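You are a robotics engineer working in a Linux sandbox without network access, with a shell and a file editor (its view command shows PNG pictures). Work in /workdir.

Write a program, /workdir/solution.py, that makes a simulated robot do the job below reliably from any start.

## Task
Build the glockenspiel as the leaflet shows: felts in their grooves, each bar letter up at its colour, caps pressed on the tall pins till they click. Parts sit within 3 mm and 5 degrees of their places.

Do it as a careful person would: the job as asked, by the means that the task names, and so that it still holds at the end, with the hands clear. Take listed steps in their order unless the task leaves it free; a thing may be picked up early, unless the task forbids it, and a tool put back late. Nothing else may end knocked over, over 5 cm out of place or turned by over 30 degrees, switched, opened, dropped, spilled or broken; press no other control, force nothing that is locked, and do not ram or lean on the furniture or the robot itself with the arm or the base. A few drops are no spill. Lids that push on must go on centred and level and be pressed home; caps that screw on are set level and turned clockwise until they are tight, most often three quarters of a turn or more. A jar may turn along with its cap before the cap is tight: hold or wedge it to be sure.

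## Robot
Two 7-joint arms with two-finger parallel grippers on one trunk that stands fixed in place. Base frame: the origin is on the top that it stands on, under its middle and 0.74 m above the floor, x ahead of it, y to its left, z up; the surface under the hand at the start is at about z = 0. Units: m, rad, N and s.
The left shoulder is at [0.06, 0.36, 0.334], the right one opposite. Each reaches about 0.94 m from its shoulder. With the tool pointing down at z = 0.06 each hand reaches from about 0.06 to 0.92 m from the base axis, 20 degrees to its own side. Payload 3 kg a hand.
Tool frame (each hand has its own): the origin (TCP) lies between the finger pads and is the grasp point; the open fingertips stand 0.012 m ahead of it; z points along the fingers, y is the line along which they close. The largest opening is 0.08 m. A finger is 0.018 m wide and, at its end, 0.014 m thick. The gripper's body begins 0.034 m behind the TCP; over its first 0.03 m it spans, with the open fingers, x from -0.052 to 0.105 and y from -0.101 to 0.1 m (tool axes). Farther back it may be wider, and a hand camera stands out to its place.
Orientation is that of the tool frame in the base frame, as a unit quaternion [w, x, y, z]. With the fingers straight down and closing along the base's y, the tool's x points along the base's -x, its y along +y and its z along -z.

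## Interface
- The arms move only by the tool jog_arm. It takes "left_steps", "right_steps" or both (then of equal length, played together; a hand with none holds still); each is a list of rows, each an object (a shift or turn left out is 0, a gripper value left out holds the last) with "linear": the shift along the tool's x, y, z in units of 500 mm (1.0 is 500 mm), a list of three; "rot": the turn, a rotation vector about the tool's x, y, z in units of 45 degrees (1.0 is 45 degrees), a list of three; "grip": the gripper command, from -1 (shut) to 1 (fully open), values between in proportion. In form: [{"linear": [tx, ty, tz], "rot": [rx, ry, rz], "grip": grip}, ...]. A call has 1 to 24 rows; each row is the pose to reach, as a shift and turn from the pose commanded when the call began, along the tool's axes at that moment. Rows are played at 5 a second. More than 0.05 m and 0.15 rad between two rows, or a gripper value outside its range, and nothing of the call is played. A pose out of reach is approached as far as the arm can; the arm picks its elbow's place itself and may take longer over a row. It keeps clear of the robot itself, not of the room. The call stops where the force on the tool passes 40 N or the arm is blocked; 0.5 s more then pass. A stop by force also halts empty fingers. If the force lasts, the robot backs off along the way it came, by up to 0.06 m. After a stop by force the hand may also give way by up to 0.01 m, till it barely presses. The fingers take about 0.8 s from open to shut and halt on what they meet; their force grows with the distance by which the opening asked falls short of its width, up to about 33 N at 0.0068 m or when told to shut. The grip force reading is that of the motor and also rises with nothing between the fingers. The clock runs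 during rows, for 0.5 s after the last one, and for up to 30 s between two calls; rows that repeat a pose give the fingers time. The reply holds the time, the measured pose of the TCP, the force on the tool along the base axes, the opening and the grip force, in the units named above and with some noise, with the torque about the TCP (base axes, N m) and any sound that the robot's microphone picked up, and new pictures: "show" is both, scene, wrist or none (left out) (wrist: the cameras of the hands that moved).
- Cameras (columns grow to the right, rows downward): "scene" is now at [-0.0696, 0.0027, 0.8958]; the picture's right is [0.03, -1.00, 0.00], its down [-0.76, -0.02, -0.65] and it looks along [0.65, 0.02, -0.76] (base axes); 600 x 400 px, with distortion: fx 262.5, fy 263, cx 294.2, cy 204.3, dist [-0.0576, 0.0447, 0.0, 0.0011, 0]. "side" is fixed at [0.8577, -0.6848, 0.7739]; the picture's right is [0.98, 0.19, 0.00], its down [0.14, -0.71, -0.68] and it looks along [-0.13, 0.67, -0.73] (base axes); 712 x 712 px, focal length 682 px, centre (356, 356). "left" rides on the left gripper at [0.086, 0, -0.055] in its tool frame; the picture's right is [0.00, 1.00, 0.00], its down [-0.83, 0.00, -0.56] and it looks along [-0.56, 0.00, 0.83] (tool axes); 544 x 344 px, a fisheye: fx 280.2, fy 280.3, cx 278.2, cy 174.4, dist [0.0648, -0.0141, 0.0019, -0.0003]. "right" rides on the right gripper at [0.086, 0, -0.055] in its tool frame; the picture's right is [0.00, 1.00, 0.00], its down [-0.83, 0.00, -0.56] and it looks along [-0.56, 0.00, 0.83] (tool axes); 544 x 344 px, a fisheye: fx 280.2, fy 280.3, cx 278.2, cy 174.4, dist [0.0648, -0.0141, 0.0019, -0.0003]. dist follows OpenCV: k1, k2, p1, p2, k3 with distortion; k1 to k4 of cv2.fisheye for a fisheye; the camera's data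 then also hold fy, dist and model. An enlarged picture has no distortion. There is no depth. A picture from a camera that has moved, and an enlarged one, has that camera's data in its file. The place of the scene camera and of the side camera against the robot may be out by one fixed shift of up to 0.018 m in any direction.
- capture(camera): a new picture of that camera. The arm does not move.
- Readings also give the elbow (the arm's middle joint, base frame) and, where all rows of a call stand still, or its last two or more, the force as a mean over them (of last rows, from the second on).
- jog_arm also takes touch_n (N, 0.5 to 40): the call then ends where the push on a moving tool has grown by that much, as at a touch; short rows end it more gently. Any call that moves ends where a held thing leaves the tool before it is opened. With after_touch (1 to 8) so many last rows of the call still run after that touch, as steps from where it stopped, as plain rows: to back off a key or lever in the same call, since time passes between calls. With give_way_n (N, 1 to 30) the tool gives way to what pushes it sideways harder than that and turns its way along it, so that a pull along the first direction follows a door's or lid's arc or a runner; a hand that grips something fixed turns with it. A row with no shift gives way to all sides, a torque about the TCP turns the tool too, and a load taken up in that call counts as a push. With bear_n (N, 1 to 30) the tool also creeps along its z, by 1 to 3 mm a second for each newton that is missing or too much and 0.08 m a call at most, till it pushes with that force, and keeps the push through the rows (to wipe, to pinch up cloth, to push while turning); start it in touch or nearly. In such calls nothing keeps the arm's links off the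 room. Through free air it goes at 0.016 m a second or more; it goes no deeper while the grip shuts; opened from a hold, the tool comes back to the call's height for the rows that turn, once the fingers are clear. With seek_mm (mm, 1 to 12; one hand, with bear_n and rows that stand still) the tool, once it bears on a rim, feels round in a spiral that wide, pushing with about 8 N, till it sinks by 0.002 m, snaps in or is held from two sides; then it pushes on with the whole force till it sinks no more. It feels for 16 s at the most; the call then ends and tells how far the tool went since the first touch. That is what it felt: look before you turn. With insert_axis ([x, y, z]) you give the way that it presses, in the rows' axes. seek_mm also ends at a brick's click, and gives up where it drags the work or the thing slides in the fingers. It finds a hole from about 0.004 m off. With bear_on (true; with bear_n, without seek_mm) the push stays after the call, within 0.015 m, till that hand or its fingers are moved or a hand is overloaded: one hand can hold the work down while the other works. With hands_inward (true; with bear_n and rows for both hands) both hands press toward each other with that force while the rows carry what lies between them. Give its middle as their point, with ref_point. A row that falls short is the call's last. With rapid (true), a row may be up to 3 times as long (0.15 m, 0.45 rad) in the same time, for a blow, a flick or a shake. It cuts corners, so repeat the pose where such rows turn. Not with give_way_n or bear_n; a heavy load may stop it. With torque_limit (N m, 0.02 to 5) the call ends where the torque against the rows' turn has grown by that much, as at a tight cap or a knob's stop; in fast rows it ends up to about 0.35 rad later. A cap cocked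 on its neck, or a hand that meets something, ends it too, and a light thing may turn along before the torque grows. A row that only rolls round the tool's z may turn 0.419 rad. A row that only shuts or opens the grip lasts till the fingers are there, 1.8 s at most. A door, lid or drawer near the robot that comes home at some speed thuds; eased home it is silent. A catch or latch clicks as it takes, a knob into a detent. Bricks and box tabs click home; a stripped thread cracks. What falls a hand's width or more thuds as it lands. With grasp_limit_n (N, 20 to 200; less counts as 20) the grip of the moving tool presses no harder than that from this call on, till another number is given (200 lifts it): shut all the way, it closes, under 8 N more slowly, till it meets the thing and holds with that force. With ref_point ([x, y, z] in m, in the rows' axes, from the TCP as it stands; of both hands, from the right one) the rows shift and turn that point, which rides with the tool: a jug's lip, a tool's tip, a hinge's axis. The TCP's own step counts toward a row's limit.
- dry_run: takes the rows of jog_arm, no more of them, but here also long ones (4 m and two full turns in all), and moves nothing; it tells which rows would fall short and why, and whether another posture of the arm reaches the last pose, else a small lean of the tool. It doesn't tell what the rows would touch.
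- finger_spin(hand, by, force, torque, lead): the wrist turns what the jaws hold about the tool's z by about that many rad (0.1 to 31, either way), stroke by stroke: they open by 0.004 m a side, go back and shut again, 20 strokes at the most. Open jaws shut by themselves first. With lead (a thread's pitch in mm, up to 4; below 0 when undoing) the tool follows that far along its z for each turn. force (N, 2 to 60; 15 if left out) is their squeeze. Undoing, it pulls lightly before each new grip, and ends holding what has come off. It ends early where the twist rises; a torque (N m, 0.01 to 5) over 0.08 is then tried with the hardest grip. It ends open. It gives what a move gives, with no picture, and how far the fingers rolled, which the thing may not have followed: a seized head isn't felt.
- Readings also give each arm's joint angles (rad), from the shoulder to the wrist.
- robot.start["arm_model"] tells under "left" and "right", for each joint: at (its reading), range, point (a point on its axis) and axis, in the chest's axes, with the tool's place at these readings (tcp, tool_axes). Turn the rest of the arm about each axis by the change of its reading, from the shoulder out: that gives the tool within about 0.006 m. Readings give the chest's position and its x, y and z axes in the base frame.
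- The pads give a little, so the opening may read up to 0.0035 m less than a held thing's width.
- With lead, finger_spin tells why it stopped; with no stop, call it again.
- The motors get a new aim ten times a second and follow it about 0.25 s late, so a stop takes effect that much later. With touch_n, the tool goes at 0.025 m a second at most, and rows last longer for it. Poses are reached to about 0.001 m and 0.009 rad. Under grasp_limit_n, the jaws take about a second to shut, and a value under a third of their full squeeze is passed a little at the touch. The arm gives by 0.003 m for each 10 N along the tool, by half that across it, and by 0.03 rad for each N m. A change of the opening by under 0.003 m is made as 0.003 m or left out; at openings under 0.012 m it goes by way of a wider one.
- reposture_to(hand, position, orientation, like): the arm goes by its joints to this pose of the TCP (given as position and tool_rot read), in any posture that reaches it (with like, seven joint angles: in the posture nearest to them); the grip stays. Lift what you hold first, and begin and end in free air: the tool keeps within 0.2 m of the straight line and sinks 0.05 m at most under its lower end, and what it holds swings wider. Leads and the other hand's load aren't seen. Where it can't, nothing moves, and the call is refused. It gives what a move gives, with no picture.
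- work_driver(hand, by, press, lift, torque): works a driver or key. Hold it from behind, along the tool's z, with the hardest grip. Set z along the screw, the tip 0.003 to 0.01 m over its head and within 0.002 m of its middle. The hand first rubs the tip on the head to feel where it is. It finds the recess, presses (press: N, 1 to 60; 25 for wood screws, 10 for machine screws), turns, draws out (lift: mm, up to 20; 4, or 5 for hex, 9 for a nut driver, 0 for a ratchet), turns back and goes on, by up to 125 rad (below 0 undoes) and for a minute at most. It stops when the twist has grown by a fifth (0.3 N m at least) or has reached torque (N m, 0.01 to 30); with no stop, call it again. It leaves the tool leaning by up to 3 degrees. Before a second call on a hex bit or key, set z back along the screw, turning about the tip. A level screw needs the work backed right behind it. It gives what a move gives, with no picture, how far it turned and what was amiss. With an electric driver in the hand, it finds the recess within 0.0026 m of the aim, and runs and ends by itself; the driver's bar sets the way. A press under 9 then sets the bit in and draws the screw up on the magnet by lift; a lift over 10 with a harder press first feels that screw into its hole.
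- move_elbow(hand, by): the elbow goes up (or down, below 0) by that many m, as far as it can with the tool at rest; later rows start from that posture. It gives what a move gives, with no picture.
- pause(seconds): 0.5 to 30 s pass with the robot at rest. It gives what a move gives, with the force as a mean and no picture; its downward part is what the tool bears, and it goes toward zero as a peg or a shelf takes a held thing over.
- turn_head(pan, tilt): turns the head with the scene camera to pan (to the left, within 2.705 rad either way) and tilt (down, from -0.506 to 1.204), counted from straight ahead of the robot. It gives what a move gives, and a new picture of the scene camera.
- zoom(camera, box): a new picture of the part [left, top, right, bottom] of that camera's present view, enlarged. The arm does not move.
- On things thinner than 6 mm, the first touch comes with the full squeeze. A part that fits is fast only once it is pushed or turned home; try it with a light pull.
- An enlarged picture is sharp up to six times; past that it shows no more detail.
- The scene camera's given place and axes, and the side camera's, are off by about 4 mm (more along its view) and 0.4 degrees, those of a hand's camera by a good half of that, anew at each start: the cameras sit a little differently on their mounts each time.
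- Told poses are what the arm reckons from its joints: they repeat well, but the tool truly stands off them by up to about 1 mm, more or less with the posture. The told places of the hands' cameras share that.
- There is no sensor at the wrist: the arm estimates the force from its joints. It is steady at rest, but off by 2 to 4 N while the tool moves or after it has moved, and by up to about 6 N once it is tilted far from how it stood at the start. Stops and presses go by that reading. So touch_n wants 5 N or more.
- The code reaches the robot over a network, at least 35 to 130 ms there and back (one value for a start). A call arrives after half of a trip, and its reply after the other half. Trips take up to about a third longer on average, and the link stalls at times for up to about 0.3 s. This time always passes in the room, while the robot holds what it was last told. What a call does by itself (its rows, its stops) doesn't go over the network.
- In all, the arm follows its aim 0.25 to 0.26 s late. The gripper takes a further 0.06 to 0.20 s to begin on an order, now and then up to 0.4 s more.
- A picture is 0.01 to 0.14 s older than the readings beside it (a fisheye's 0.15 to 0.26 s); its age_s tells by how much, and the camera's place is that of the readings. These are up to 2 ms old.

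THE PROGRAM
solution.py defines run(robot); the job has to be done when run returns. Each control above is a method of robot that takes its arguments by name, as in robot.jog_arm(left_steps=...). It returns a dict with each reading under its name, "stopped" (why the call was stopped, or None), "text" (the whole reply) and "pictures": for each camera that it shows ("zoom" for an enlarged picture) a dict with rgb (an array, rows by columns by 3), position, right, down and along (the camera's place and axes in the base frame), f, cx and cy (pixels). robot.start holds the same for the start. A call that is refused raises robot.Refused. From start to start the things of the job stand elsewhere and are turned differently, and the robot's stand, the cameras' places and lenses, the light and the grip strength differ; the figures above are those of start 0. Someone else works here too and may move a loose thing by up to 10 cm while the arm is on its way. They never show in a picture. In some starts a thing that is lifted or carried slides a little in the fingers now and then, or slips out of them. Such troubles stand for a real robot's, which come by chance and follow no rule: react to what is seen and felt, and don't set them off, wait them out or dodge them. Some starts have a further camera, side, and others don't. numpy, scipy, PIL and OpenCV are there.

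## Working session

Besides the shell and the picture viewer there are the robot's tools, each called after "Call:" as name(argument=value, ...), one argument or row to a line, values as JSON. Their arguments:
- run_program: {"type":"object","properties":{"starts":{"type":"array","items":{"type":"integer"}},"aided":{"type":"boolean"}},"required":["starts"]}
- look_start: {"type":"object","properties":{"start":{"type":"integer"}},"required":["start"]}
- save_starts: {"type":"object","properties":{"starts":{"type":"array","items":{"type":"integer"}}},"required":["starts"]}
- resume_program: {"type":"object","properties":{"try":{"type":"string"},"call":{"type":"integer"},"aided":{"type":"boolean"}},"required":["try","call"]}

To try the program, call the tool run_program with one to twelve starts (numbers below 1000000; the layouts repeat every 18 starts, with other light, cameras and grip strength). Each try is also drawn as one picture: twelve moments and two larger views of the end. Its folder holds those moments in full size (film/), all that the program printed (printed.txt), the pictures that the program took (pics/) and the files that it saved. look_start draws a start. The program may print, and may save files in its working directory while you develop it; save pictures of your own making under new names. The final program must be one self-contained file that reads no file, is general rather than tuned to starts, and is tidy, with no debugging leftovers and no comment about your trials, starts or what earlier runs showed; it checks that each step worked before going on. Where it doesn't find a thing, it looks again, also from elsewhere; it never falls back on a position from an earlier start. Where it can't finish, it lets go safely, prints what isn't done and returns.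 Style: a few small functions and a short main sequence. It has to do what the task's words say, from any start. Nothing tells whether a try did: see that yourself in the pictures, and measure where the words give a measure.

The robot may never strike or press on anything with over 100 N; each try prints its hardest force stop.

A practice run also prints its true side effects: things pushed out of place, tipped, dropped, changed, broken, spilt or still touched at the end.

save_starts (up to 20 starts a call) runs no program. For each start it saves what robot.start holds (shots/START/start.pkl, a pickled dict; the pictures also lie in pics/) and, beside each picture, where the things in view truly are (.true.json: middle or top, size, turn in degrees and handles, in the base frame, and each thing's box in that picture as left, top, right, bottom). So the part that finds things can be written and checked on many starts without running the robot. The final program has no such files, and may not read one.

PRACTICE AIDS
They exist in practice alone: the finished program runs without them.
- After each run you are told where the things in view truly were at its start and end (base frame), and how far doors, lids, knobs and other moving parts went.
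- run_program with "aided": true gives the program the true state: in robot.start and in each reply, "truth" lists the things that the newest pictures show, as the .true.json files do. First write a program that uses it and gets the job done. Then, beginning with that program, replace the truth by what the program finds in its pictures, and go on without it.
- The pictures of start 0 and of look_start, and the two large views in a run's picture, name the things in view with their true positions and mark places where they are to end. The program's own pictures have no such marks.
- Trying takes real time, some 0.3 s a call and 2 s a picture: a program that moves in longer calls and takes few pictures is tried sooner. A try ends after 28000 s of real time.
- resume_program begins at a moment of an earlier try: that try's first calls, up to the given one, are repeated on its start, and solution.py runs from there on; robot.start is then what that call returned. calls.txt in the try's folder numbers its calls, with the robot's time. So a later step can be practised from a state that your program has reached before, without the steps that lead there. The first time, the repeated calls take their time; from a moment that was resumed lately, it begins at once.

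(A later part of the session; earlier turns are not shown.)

```bash
cd /workdir && ls -l --time-style=full-iso runs/008_*/{solution.py,trace.txt} | awk '{print $7,$9}' && sed -n '/=====/,$p' runs/008_start0/trace.txt | cut -c1-250 | head -64
```

```text
01:45:11.339833040 runs/008_start0/solution.py
01:51:23.232252078 runs/008_start0/trace.txt
01:45:11.634783191 runs/008_start3/solution.py
01:58:13.738423875 runs/008_start3/trace.txt
===== the near felt
   . 60.1 r (656.1 -8.9 259.4 | -0.24 8.02 -0.13) err [-0.08 0.06 0.34 | -0.08 0.02 -0.33] w 0.08 F [-2.0, -0.5, -1.8]  
   view 12 right
 fit felt [12] (722.9 11.0 19.2 | 90.13 0.00 0.00) 0.97
  match 0.4015
 fit felt [12] (769.7 11.0 19.0 | 90.17 0.00 0.00) 0.95
  match 0.3806
   . 65 r (723.2 -60.9 90.9 | 90.32 -0.16 -0.00) err [0.10 -0.12 -0.30 | -0.00 -0.16 0.20] w 0.026 F [0.8, 0.5, -2.2]  
   view 13 right
 fit felt [13, 12] (723.1 10.8 18.8 | 90.21 -0.16 -0.00) 0.79
  off seat [8.30 -155.28 -26.24 | 0.00 -0.16 3.29]
   . 68.4 r (723.6 -61.5 38.8 | 90.32 -0.16 -0.00) err [-0.28 -0.20 8.16 | -0.00 0.00 0.12] w 0.026 F [-0.6, 1.0, 0.5] {'touch_n': 7} !! stopped in row 13 (right hand): the force on the tool changed by as much as was asked; the commanded pose now lie
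MISSED the fingers met something on the way down
   . 69.6 r (723.7 -61.5 38.9 | 90.32 -0.16 -0.00) err [-0.00 -0.10 0.10 | -0.00 0.00 -0.00] w 0.0341 F [-0.6, 1.0, 0.4]  
   . 70.8 r (723.7 -61.4 100.5 | 90.16 -0.16 -0.00) err [0.10 -0.00 -0.58 | -0.00 -0.00 -0.16] w 0.0341 F [0.0, 0.9, -3.0]  
   . 75 r (655.8 -7.8 259.9 | 0.01 7.80 0.12) err [-0.48 1.15 0.76 | 0.13 -0.20 -0.09] w 0.08 F [0.6, 2.3, -0.4]  
   view 14 right
 fit felt [14] (696.8 70.9 19.3 | 89.84 0.00 0.00) 0.93
  match 0.4239
 fit felt [14] (769.9 10.8 19.2 | 90.10 0.00 0.00) 0.96
  match 0.3747
   . 79.9 r (696.3 -2.1 90.6 | 89.92 0.16 0.16) err [-0.95 0.24 -0.63 | 0.16 0.16 0.08] w 0.0254 F [-0.4, -0.3, 0.9]  
   view 15 right
 fit felt [15, 14] (697.2 70.8 18.1 | 89.97 -0.40 -0.00) 0.79
  off seat [66.75 -126.19 -26.91 | 0.01 -0.40 3.05]
   . 83.5 r (697.3 -1.7 30.4 | 89.92 -0.32 0.32) err [-0.35 -0.16 0.82 | 0.32 0.08 -0.05] w 0.0254 F [-0.2, 1.4, 1.5] {'touch_n': 7} 
   . 85.1 r (697.5 -1.7 30.7 | 89.84 -0.32 0.00) err [0.00 -0.20 0.30 | -0.32 -0.00 -0.08] w 0.0081 F [-0.6, 1.7, 4.6]  
   . 86.5 r (696.8 -1.7 99.9 | 89.84 -0.32 0.00) err [-0.01 0.70 -1.10 | 0.00 0.00 -0.00] w 0.0077 F [-0.2, 0.5, -0.8]  
   . 87.8 r (563.7 -61.2 100.9 | 87.25 -0.25 -0.40) err [-0.17 0.01 22.90 | -0.40 -0.25 0.33] w 0 F [-0.4, 2.2, -0.3]  !! stopped in row 5 (right hand): the held thing left the tool; the commanded pose is now the measured one
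MISSED the right arm stopped: stopped in row 5 (right hand): the held thing left the tool; the commanded pose is now the measured one
   . 89 r (563.7 -61.4 100.9 | 87.25 -0.17 -0.48) err [-0.20 -0.01 0.00 | -0.08 0.08 0.00] w 0.0081 F [-0.4, 0.8, -0.2]  
   . 93 r (656.0 -9.2 259.2 | 0.00 8.14 0.00) err [-0.15 -0.22 0.18 | 0.01 0.14 -0.10] w 0.0797 F [-1.6, 1.5, 0.1]  
   view 16 right
 fit felt [16] (622.1 28.2 46.6 | 60.23 0.00 0.00) 0.89
  match 0.4414
 fit felt [16] (624.0 31.4 45.8 | 60.23 0.00 0.00) 0.88
  match 0.4401
 fit felt [16] (769.2 10.5 19.3 | 90.21 0.00 0.00) 0.95
  match 0.3747
   . 97.1 r (586.5 -34.2 118.7 | 60.41 -0.35 -0.07) err [0.19 -0.12 0.04 | -0.07 -0.35 0.19] w 0.0264 F [-2.0, 1.4, -0.3]  
   view 17 right
 fit felt [17, 16] (621.3 26.7 46.8 | 60.41 -2.14 -0.00) 0.70
  off seat [18.70 -52.76 1.79 | -0.50 -2.10 -26.51]
   . 100.7 r (585.5 -36.4 56.2 | 60.41 -1.85 -0.01) err [-0.21 -0.04 0.10 | -0.01 0.29 0.01] w 0.0264 F [-0.4, 1.8, -0.7] {'touch_n': 7} 
   . 102.1 r (585.4 -36.4 56.2 | 60.41 -1.85 -0.01) err [-0.05 0.09 0.00 | 0.00 0.00 0.00] w 0.0081 F [-0.6, 1.8, -0.6]  
   . 103.2 r (585.6 -36.5 100.5 | 60.41 -1.85 -0.01) err [-0.00 -0.22 -0.50 | -0.00 -0.00 -0.00] w 0.0081 F [-1.2, 3.0, -1.3]  
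   . 105.7 r (563.1 -61.0 78.5 | 86.92 -0.25 -0.07) err [-0.06 0.67 0.50 | -0.07 -0.25 0.00] w 0.0081 F [0.6, 1.8, -0.5]  
   view 18 right
 fit felt [18] (566.5 10.9 67.5 | 86.84 1.37 -0.02) 0.66
  in hand (72.4 0.0 -11.2 | -0.12 1.52 -0.00)
   . 108.2 r (564.7 -59.5 57.7 | 86.64 -1.55 8.16) err [0.00 -0.62 -0.13 | 0.15 -0.05 -0.18] w 0.0081 F [-1.7, 1.5, 1.2] {'touch_n': 7} 
   . 111.2 r (564.8 -62.4 56.0 | 86.76 -1.22 -0.21) err [-0.62 -0.92 2.72 | -0.21 0.30 -0.27] w 0.0081 F [0.9, -3.3, 6.6]  
  depth 2.7
   . 112.1 r (564.2 -62.0 56.0 | 87.16 -1.22 -0.05) err [-0.30 -0.30 0.71 | -0.05 0.30 0.13] w 0.0081 F [1.0, -2.4, 7.1]  
   . 113.7 r (563.9 -61.9 55.8 | 87.16 -1.22 -0.05) err [0.08 0.30 -0.20 | 0.00 -0.00 -0.00] w 0.018 F [-1.0, 0.2, 0.1]  
   . 114.7 r (562.7 -61.4 98.0 | 87.25 -1.70 -0.04) err [0.38 1.23 -3.02 | 0.01 -0.49 0.08] w 0.018 F [1.3, 0.5, -1.2]  
   . 118.8 r (567.6 11.8 175.1 | -2.98 0.11 -0.12) err [-0.09 0.92 -0.91 | -0.12 0.11 0.10] w 0.08 F [-1.1, 0.5, -0.4]  
   view 19 right
   . 122.9 r (564.1 -61.5 118.8 | 86.92 0.08 0.08) err [-0.50 -0.37 0.74 | 0.08 0.08 0.00] w 0.026 F [-0.8, 1.1, -0.1]  
   view 20 right
 fit felt [20, 19] (568.5 12.7 44.4 | 86.92 -0.44 0.00) 0.68
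  off seat [1.88 -0.73 -0.65 | 0.00 -0.44 -0.00]
===== the far felt
   . 127.1 r (656.3 -9.0 259.0 | 0.11 8.15 -0.11) err [0.10 -0.08 0.00 | -0.11 0.15 0.01] w 0.0797 F [-1.3, 1.3, -0.7]  
```

View /workdir/runs/008_start0/film.png

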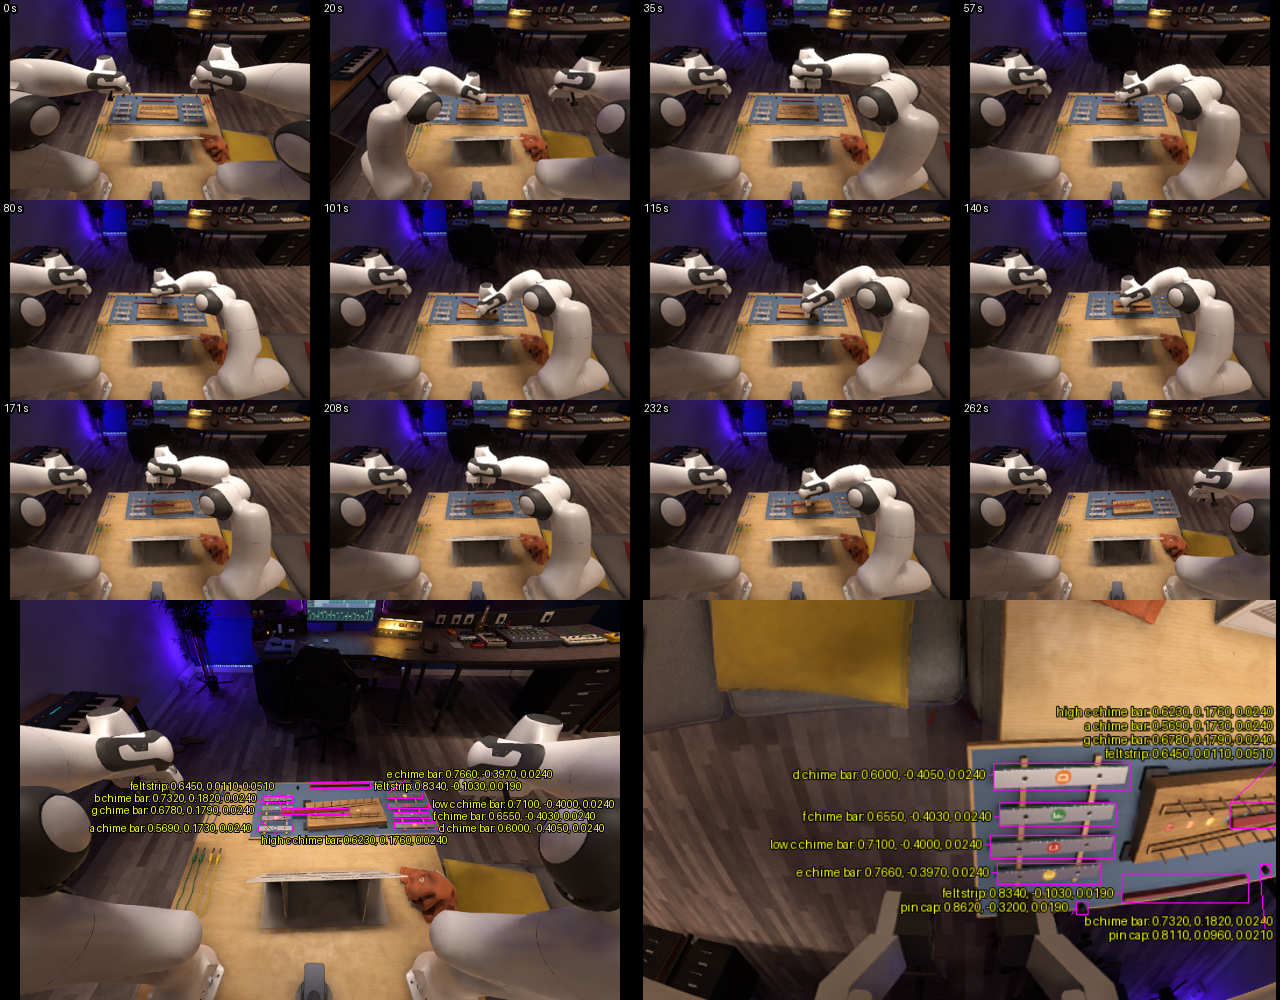

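```bash
cd /workdir && sed -n '/===== the far felt/,$p' runs/008_start0/trace.txt | cut -c1-230 | head -24; echo; sed -n '/===== the near felt/,/===== bar D/p' runs/008_start3/trace.txt | cut -c1-200
```

```text
===== the far felt
   . 127.1 r (656.3 -9.0 259.0 | 0.11 8.15 -0.11) err [0.10 -0.08 0.00 | -0.11 0.15 0.01] w 0.0797 F [-1.3, 1.3, -0.7]  
   view 21 right
 fit felt [21] (568.4 14.4 46.7 | 87.16 0.00 0.00) 0.98
  match 0.4149
 fit felt [21] (568.4 14.4 46.7 | 87.17 0.00 0.00) 0.98
  match 0.412
 fit felt [21] (770.0 10.7 19.0 | 90.20 0.00 0.00) 0.96
  match 0.3763
 fit felt [21] (575.3 156.7 46.0 | 87.20 0.00 0.00) 0.50
  match 0.2295
  off seat [3.50 -0.58 0.69 | 0.00 0.00 0.24]
  off seat [10.71 -202.07 -27.04 | 0.00 0.00 3.28]
  off seat [145.99 0.14 -0.01 | 0.00 0.00 0.28]
   . 131.8 r (572.1 85.1 117.8 | 87.25 0.16 -0.00) err [0.37 -0.22 -0.25 | -0.00 0.16 0.05] w 0.0257 F [-1.2, 0.1, -1.3]  
   view 22 right
 fit felt [22, 21] (574.9 156.8 40.3 | 87.15 -1.08 0.00) 0.55
  off seat [148.44 41.29 -4.72 | -0.06 -1.08 -6.13]
   . 135.6 r (571.1 85.0 51.3 | 87.25 -1.47 -0.29) err [0.34 0.20 0.34 | -0.29 -0.39 0.10] w 0.0257 F [-0.3, 3.6, 1.8] {'touch_n': 7} 
   . 136.8 r (571.7 85.5 51.1 | 87.09 -1.39 -0.37) err [0.52 -0.57 -0.22 | -0.08 0.08 -0.16] w 0.017 F [-1.4, 2.8, 0.9]  
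   . 137.8 r (571.2 85.4 100.6 | 87.08 -1.54 0.12) err [-0.14 0.50 -0.42 | 0.49 -0.15 -0.01] w 0.017 F [0.0, 1.7, -8.7]  
   . 140.2 r (627.0 -55.2 81.8 | 93.00 0.42 -0.72) err [5.82 1.36 3.77 | -0.72 0.43 -0.28] w 0.0077 F [-4.4, 12.0, -2.5]  !! heard: thud, thud, thud, thud
   view 23 right
 fit felt [23] (623.4 16.4 68.8 | 92.89 -0.69 -0.65) 0.85

===== the near felt
   . 67 r (654.9 -9.7 257.6 | -0.36 8.02 -0.26) err [0.43 0.25 -0.41 | -0.22 0.02 -0.23] w 0.0799 F [-1.0, -0.1, -1.5]  
   view 14 right
 fit felt [14] (721.1 9.6 18.1 | 89.76 0.00 0.00) 0.97
  match 0.405
 fit felt [14] (767.9 9.4 18.1 | 89.87 0.00 0.00) 0.97
  match 0.3867
   . 71.8 r (720.8 -61.4 89.6 | 89.68 -0.08 0.08) err [0.96 -0.02 -0.49 | 0.08 -0.08 -0.08] w 0.0255 F [0.0, -0.5, -0.5]  
   view 15 right
 fit felt [15, 14] (721.8 9.2 16.8 | 89.98 -0.40 -0.00) 0.81
  off seat [7.95 -155.48 -27.27 | 0.01 -0.40 3.30]
   . 75.3 r (721.7 -62.9 28.5 | 90.00 -0.32 0.16) err [-0.04 0.07 0.24 | 0.16 0.08 0.02] w 0.0255 F [-0.4, 0.4, -1.8] {'touch_n': 7} 
   . 76.7 r (721.7 -62.9 28.5 | 90.00 -0.32 0.16) err [0.00 0.00 0.00 | 0.00 -0.00 0.00] w 0.0082 F [0.0, -0.1, -2.0]  
   . 78.1 r (721.6 -63.2 99.9 | 90.00 -0.24 0.08) err [-0.30 0.10 -0.14 | -0.08 0.08 0.00] w 0.0082 F [-0.2, 0.1, -0.7]  
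   . 80.5 r (561.4 -61.8 76.6 | 87.00 -0.16 0.00) err [-0.23 0.54 -0.44 | 0.00 -0.16 0.31] w 0.0082 F [0.5, -0.3, -1.2]  
   view 16 right
 fit felt [16] (565.4 10.1 65.0 | 86.89 -0.21 -0.00) 0.89
  in hand (72.0 0.0 -12.0 | -0.08 0.06 -0.00)
   . 82.8 r (562.9 -59.6 59.8 | 86.73 -0.33 8.20) err [-0.11 -0.23 0.23 | 0.20 -0.27 0.01] w 0.0082 F [-0.5, 0.1, -0.7] {'touch_n': 7} 
   . 85.8 r (562.8 -61.9 55.1 | 86.60 -0.08 -0.08) err [-0.21 -0.73 0.10 | -0.08 -0.03 -0.17] w 0.0082 F [-0.1, 1.4, 0.2]  
  depth 0.09625
   . 86.6 r (561.7 -61.7 57.2 | 86.60 0.08 -0.08) err [-0.08 0.38 0.20 | -0.08 0.14 -0.17] w 0.0082 F [0.1, -2.1, -1.6]  
   . 87.8 r (561.8 -61.7 57.1 | 86.60 0.08 -0.08) err [0.01 -0.10 -0.10 | -0.00 -0.00 -0.00] w 0.018 F [0.1, -0.9, -1.3]  
   . 88.8 r (561.1 -61.8 100.0 | 86.60 0.08 -0.08) err [-0.14 0.69 -0.05 | -0.00 0.00 -0.00] w 0.018 F [0.5, -0.8, -1.8]  
   . 92.8 r (566.6 10.5 175.2 | -3.09 -0.23 -0.11) err [0.45 0.27 0.15 | -0.11 -0.23 0.22] w 0.0799 F [-0.3, -1.4, -0.4]  
   view 17 right
   . 96.8 r (561.3 -61.2 116.9 | 86.76 -0.16 0.00) err [0.31 0.65 -0.20 | 0.00 -0.16 0.07] w 0.0262 F [-0.8, -0.5, -0.3]  
   view 18 right
 fit felt [18, 17] (565.7 11.7 42.0 | 86.89 -0.50 -0.00) 0.68
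  off seat [1.38 0.46 -2.04 | 0.00 -0.50 0.21]
===== the far felt
   . 101 r (655.0 -10.1 257.2 | -0.25 8.26 -0.25) err [0.53 -0.19 -0.77 | -0.23 0.26 -0.11] w 0.0799 F [-0.6, -1.0, -1.0]  
   view 19 right
 fit felt [19] (566.3 11.1 43.8 | 86.74 0.00 0.00) 0.97
  match 0.4119
 fit felt [19] (566.9 21.3 45.0 | 86.74 0.00 0.00) 0.88
  match 0.408
 fit felt [19] (768.3 9.4 18.2 | 89.92 0.00 0.00) 0.98
  match 0.3762
 fit felt [19] (573.6 140.0 45.0 | 86.79 0.00 0.00) 0.54
  match 0.2218
  off seat [0.81 -0.13 -1.22 | 0.00 0.00 0.05]
  off seat [11.05 -0.18 -0.02 | 0.00 0.00 0.05]
  off seat [10.82 -201.92 -26.86 | 0.00 0.00 3.24]
  off seat [129.91 -0.03 -0.08 | 0.00 0.00 0.10]
   . 105.6 r (570.0 68.9 117.6 | 86.76 -0.16 0.00) err [0.83 -0.31 0.60 | 0.00 -0.16 -0.03] w 0.0258 F [0.2, 0.5, -0.7]  
   view 20 right
 fit felt [20, 19] (573.3 143.4 37.5 | 86.66 -1.47 0.00) 0.55
  off seat [135.74 42.60 -6.57 | -0.08 -1.47 -6.38]
   . 108.1 r (569.5 70.2 83.2 | 86.76 -0.64 0.18) err [-0.11 -0.44 35.56 | 0.18 0.83 0.10] w 0.0258 F [-0.6, 0.1, 0.8] {'touch_n': 7} !! stopped in row 9 (right hand): the force on the tool changed by
MISSED the fingers met something on the way down
   . 109.3 r (569.3 70.1 83.1 | 86.76 -0.66 -0.31) err [-0.11 0.19 -0.10 | -0.49 -0.01 0.00] w 0.0337 F [0.2, 0.7, 0.3]  
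   . 110.1 r (569.6 69.9 100.0 | 86.76 -0.66 -0.31) err [-0.18 -0.31 -0.08 | -0.00 -0.00 -0.00] w 0.0337 F [-0.3, -0.7, -0.7]  
   . 114.1 r (654.7 -10.5 257.7 | 0.01 8.15 0.12) err [0.23 -0.55 -0.35 | 0.10 0.15 0.14] w 0.0796 F [-0.3, -1.0, -0.5]  
   view 21 right
 fit felt [21] (566.2 11.4 43.8 | 86.74 0.00 0.00) 0.97
  match 0.4116
 fit felt [21] (566.8 21.4 45.0 | 86.73 0.00 0.00) 0.88
  match 0.4063
 fit felt [21] (768.1 9.8 18.1 | 89.79 0.00 0.00) 0.95
  match 0.3795
 fit felt [21] (573.6 139.9 44.9 | 86.75 0.00 0.00) 0.54
  match 0.2211
  off seat [1.13 -0.01 -1.27 | 0.00 0.00 0.05]
  off seat [11.11 -0.07 -0.06 | 0.00 0.00 0.05]
  off seat [11.15 -201.66 -26.92 | 0.00 0.00 3.10]
  off seat [129.85 0.04 -0.10 | 0.00 0.00 0.07]
   . 118.8 r (569.3 69.0 116.9 | 86.76 -0.41 -0.07) err [0.91 0.19 0.00 | -0.07 -0.41 0.01] w 0.0262 F [-0.8, -0.9, -0.8]  
   view 22 right
 fit felt [22, 21] (573.3 142.2 39.4 | 86.74 -1.11 0.00) 0.53
  off seat [134.55 42.67 -4.67 | -0.06 -1.11 -6.30]
   . 121.3 r (569.8 69.3 83.3 | 86.68 -0.32 0.01) err [-0.21 -0.63 33.37 | 0.01 0.79 -0.07] w 0.0262 F [-1.1, 0.1, -0.7] {'touch_n': 7} !! stopped in row 10 (right hand): the force on the tool changed
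MISSED the fingers met something on the way down
   . 122.5 r (569.7 69.3 83.2 | 86.68 -0.41 -0.07) err [-0.01 0.10 -0.10 | -0.08 -0.08 0.00] w 0.034 F [-1.3, 0.2, -1.3]  
   . 123.3 r (569.1 68.7 99.5 | 86.68 -0.32 0.01) err [-0.64 0.56 -0.51 | 0.08 0.08 -0.00] w 0.034 F [0.4, 0.2, -0.7]  
   . 127.3 r (655.3 -10.4 257.9 | 0.02 8.15 0.23) err [0.77 -0.53 -0.00 | 0.21 0.15 0.15] w 0.0799 F [-0.4, 0.7, -0.2]  
   view 23 right
 fit felt [23] (566.4 10.9 43.8 | 86.72 0.00 0.00) 0.96
  match 0.4148
 fit felt [23] (567.1 21.1 45.0 | 86.71 0.00 0.00) 0.88
  match 0.4124
 fit felt [23] (768.2 9.4 18.0 | 89.85 0.00 0.00) 0.96
  match 0.3801
  off seat [0.64 -0.30 -1.27 | 0.00 0.00 0.03]
  off seat [10.84 -0.36 -0.04 | 0.00 0.00 0.03]
  off seat [10.83 -201.78 -27.04 | 0.00 0.00 3.16]
   . 132.2 r (768.1 -62.9 90.2 | 89.51 -0.08 -0.24) err [-0.35 -0.09 0.18 | -0.24 -0.08 -0.33] w 0.0262 F [-0.4, 0.3, -0.6]  
   view 24 right
 fit felt [24, 23] (769.0 9.3 16.8 | 90.04 -0.30 -0.00) 0.75
  off seat [-8.62 -145.62 -27.25 | -0.01 -0.30 -3.01]
   . 135.7 r (768.5 -62.4 27.8 | 90.40 -0.08 0.08) err [0.35 0.53 -0.62 | 0.08 0.22 0.37] w 0.0262 F [0.5, -0.2, -0.7] {'touch_n': 7} 
   . 136.8 r (768.5 -62.4 28.0 | 90.40 -0.08 0.08) err [0.00 0.00 0.20 | -0.00 -0.00 0.00] w 0.0082 F [0.4, -0.2, -0.4]  
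   . 138 r (768.7 -62.9 100.1 | 90.32 -0.08 0.08) err [-0.50 -0.20 0.05 | -0.00 -0.00 -0.08] w 0.0082 F [0.6, 0.3, -1.3]  
   . 140.4 r (626.5 -61.9 77.9 | 92.75 0.08 -0.08) err [-0.15 0.45 0.85 | -0.08 0.08 -0.29] w 0.0082 F [-0.8, -0.5, -2.3]  
   view 25 right
 fit felt [25] (622.7 10.2 66.1 | 92.69 0.62 0.10) 0.82
  in hand (72.0 0.1 -11.9 | -0.09 0.60 -0.00)
   . 142.7 r (627.8 -59.1 59.5 | 93.21 -1.69 8.07) err [0.53 -0.46 0.77 | 0.08 -1.05 0.31] w 0.0082 F [-0.8, -0.8, 2.1] {'touch_n': 7} 
   . 145.9 r (627.8 -62.9 55.4 | 93.00 -0.16 -0.00) err [-1.06 -0.68 1.22 | -0.00 0.44 -0.14] w 0.0082 F [-0.2, -1.2, 3.7]  
  depth 1.207
   . 146.7 r (627.5 -62.4 55.4 | 93.00 -0.08 -0.08) err [-0.57 -0.41 -0.79 | -0.08 0.52 -0.14] w 0.0082 F [1.2, -2.9, 3.4]  
   . 147.9 r (626.5 -61.2 54.3 | 93.40 0.00 -0.16) err [1.25 0.94 -1.10 | -0.08 0.08 0.40] w 0.0184 F [2.6, 0.2, -2.0]  
   . 148.9 r (626.5 -61.2 100.0 | 93.49 -0.07 -0.25) err [0.00 0.00 -0.07 | -0.08 -0.08 0.08] w 0.018 F [-0.2, 0.9, -1.5]  
   . 152.9 r (623.5 10.2 175.4 | 2.75 0.11 0.35) err [0.44 0.00 0.33 | 0.35 0.11 -0.30] w 0.0799 F [-0.8, -0.4, -1.3]  
   view 26 right
   . 156.9 r (627.1 -62.3 116.8 | 93.08 0.16 0.00) err [-0.58 -0.18 -0.20 | 0.00 0.16 0.03] w 0.0255 F [-0.3, -0.4, -1.5]  
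   view 27 right
 fit felt [27, 26] (622.7 9.3 42.8 | 93.41 -0.57 -0.00) 0.60
  off seat [-0.84 0.43 -1.29 | 0.00 -0.57 0.37]
===== bar low C
   . 161.2 r (584.6 -279.4 259.0 | 0.00 8.15 0.00) err [0.58 0.34 1.00 | -0.02 0.15 0.13] w 0.0799 F [-1.5, -0.3, -1.2]  
   view 28 right
 fit bar0 [28] (630.2 -280.3 23.2 | 89.87 0.00 0.00) 0.78
 fit bar0 [28] (520.6 -280.2 15.8 | 89.77 0.00 0.00) 0.60
 fit bar0 [28] (684.2 -280.4 24.3 | 89.93 0.00 0.00) 0.32
 fit bar0 [28] (574.9 -272.6 24.0 | 89.91 0.00 0.00) 0.00
 fit bar0 [28] (574.9 -287.1 24.5 | 90.18 0.00 0.00) 0.00
 fit bar0 [28] (574.7 -287.4 25.2 | 90.23 0.00 0.00) 0.00
 fit bar0 [28] (574.8 -292.1 24.6 | 90.01 0.00 0.00) 0.32
 fit bar0 [28] (574.7 -287.4 25.3 | 90.23 0.00 0.00) 0.00
 fit bar0 [28] (574.9 -292.1 24.5 | 89.98 0.00 0.00) 0.31
 fit bar0 [28] (518.5 -186.0 25.7 | 91.44 0.00 0.00) 0.00
 fit bar0 [28] (630.0 -239.1 24.0 | 89.95 0.00 0.00) 0.05
 fit bar0 [28] (630.7 -183.7 23.8 | 89.41 0.00 0.00) 0.00
 fit bar0 [28] (520.7 -241.5 18.8 | 89.77 0.00 0.00) 0.03
 fit bar0 [28] (657.3 -274.4 22.5 | 111.64 0.00 0.00) 0.00
   . 165.9 r (629.5 -280.2 87.4 | 89.92 -0.08 0.08) err [0.05 0.75 -0.12 | 0.08 -0.08 0.05] w 0.0401 F [-0.8, 0.8, -0.4]  
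   view 29 right
 fit bar0 [29] (629.6 -279.7 23.7 | 89.87 0.03 -0.08) 0.84
  scores [0.84 0.6  0.37 0.   0.   0.   0.05 0.55]
  off seat [35.69 -163.82 -31.37 | -0.09 -0.03 90.01]
   . 169.1 r (630.1 -280.0 33.0 | 89.92 -0.08 0.08) err [-0.31 -0.50 0.03 | 0.16 -0.11 0.05] w 0.0401 F [-0.4, -0.4, -0.6] {'touch_n': 7} 
   . 170.4 r (630.0 -280.0 32.9 | 89.92 -0.08 0.08) err [-0.00 0.10 -0.10 | -0.00 -0.00 -0.00] w 0.0231 F [-0.4, -0.3, -0.7]  
   . 171.7 r (629.4 -279.8 99.8 | 89.92 -0.08 0.08) err [0.20 0.60 -0.24 | 0.00 -0.00 0.00] w 0.0231 F [-0.3, -0.3, -3.3]  
   . 175.6 r (595.3 -115.6 89.9 | -0.11 -0.46 -0.23) err [0.99 0.19 -0.44 | -0.23 -0.46 0.02] w 0.0231 F [-0.8, -0.4, -2.3]  
   view 30 right
 fit bar0 [30] (595.2 -116.0 81.1 | -0.13 -1.36 -0.27) 0.72
  in hand (-0.2 0.1 -8.5 | 0.06 -1.02 -0.05)
   . 178.1 r (594.3 -116.0 70.1 | -0.34 1.38 -0.00) err [-0.29 -0.13 -0.44 | -0.05 0.36 -0.15] w 0.0231 F [-0.4, -0.1, -1.1] {'touch_n': 6} 
   . 179.3 r (594.3 -116.0 70.0 | -0.34 1.38 -0.00) err [0.00 0.00 -0.10 | -0.00 -0.00 0.00] w 0.0303 F [-0.3, -0.2, -0.5]  
   . 180.3 r (594.1 -116.1 99.5 | -0.34 1.38 -0.00) err [-0.19 -0.10 -0.54 | 0.00 0.00 -0.00] w 0.0303 F [-1.4, -0.7, -1.7]  
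   . 182.1 r (594.4 -115.3 119.8 | -0.34 0.23 0.23) err [0.13 0.48 0.47 | 0.23 0.23 -0.21] w 0.0401 F [-1.0, 0.3, -1.5]  
   view 31 right
 fit bar0 [31] (593.9 -116.1 55.4 | -0.39 0.44 -0.08) 0.76
  scores [0.76 0.77 0.54 0.   0.   0.   0.   0.44]
  off seat [-0.36 -0.35 0.37 | -0.08 0.44 -0.26]
===== bar D
```

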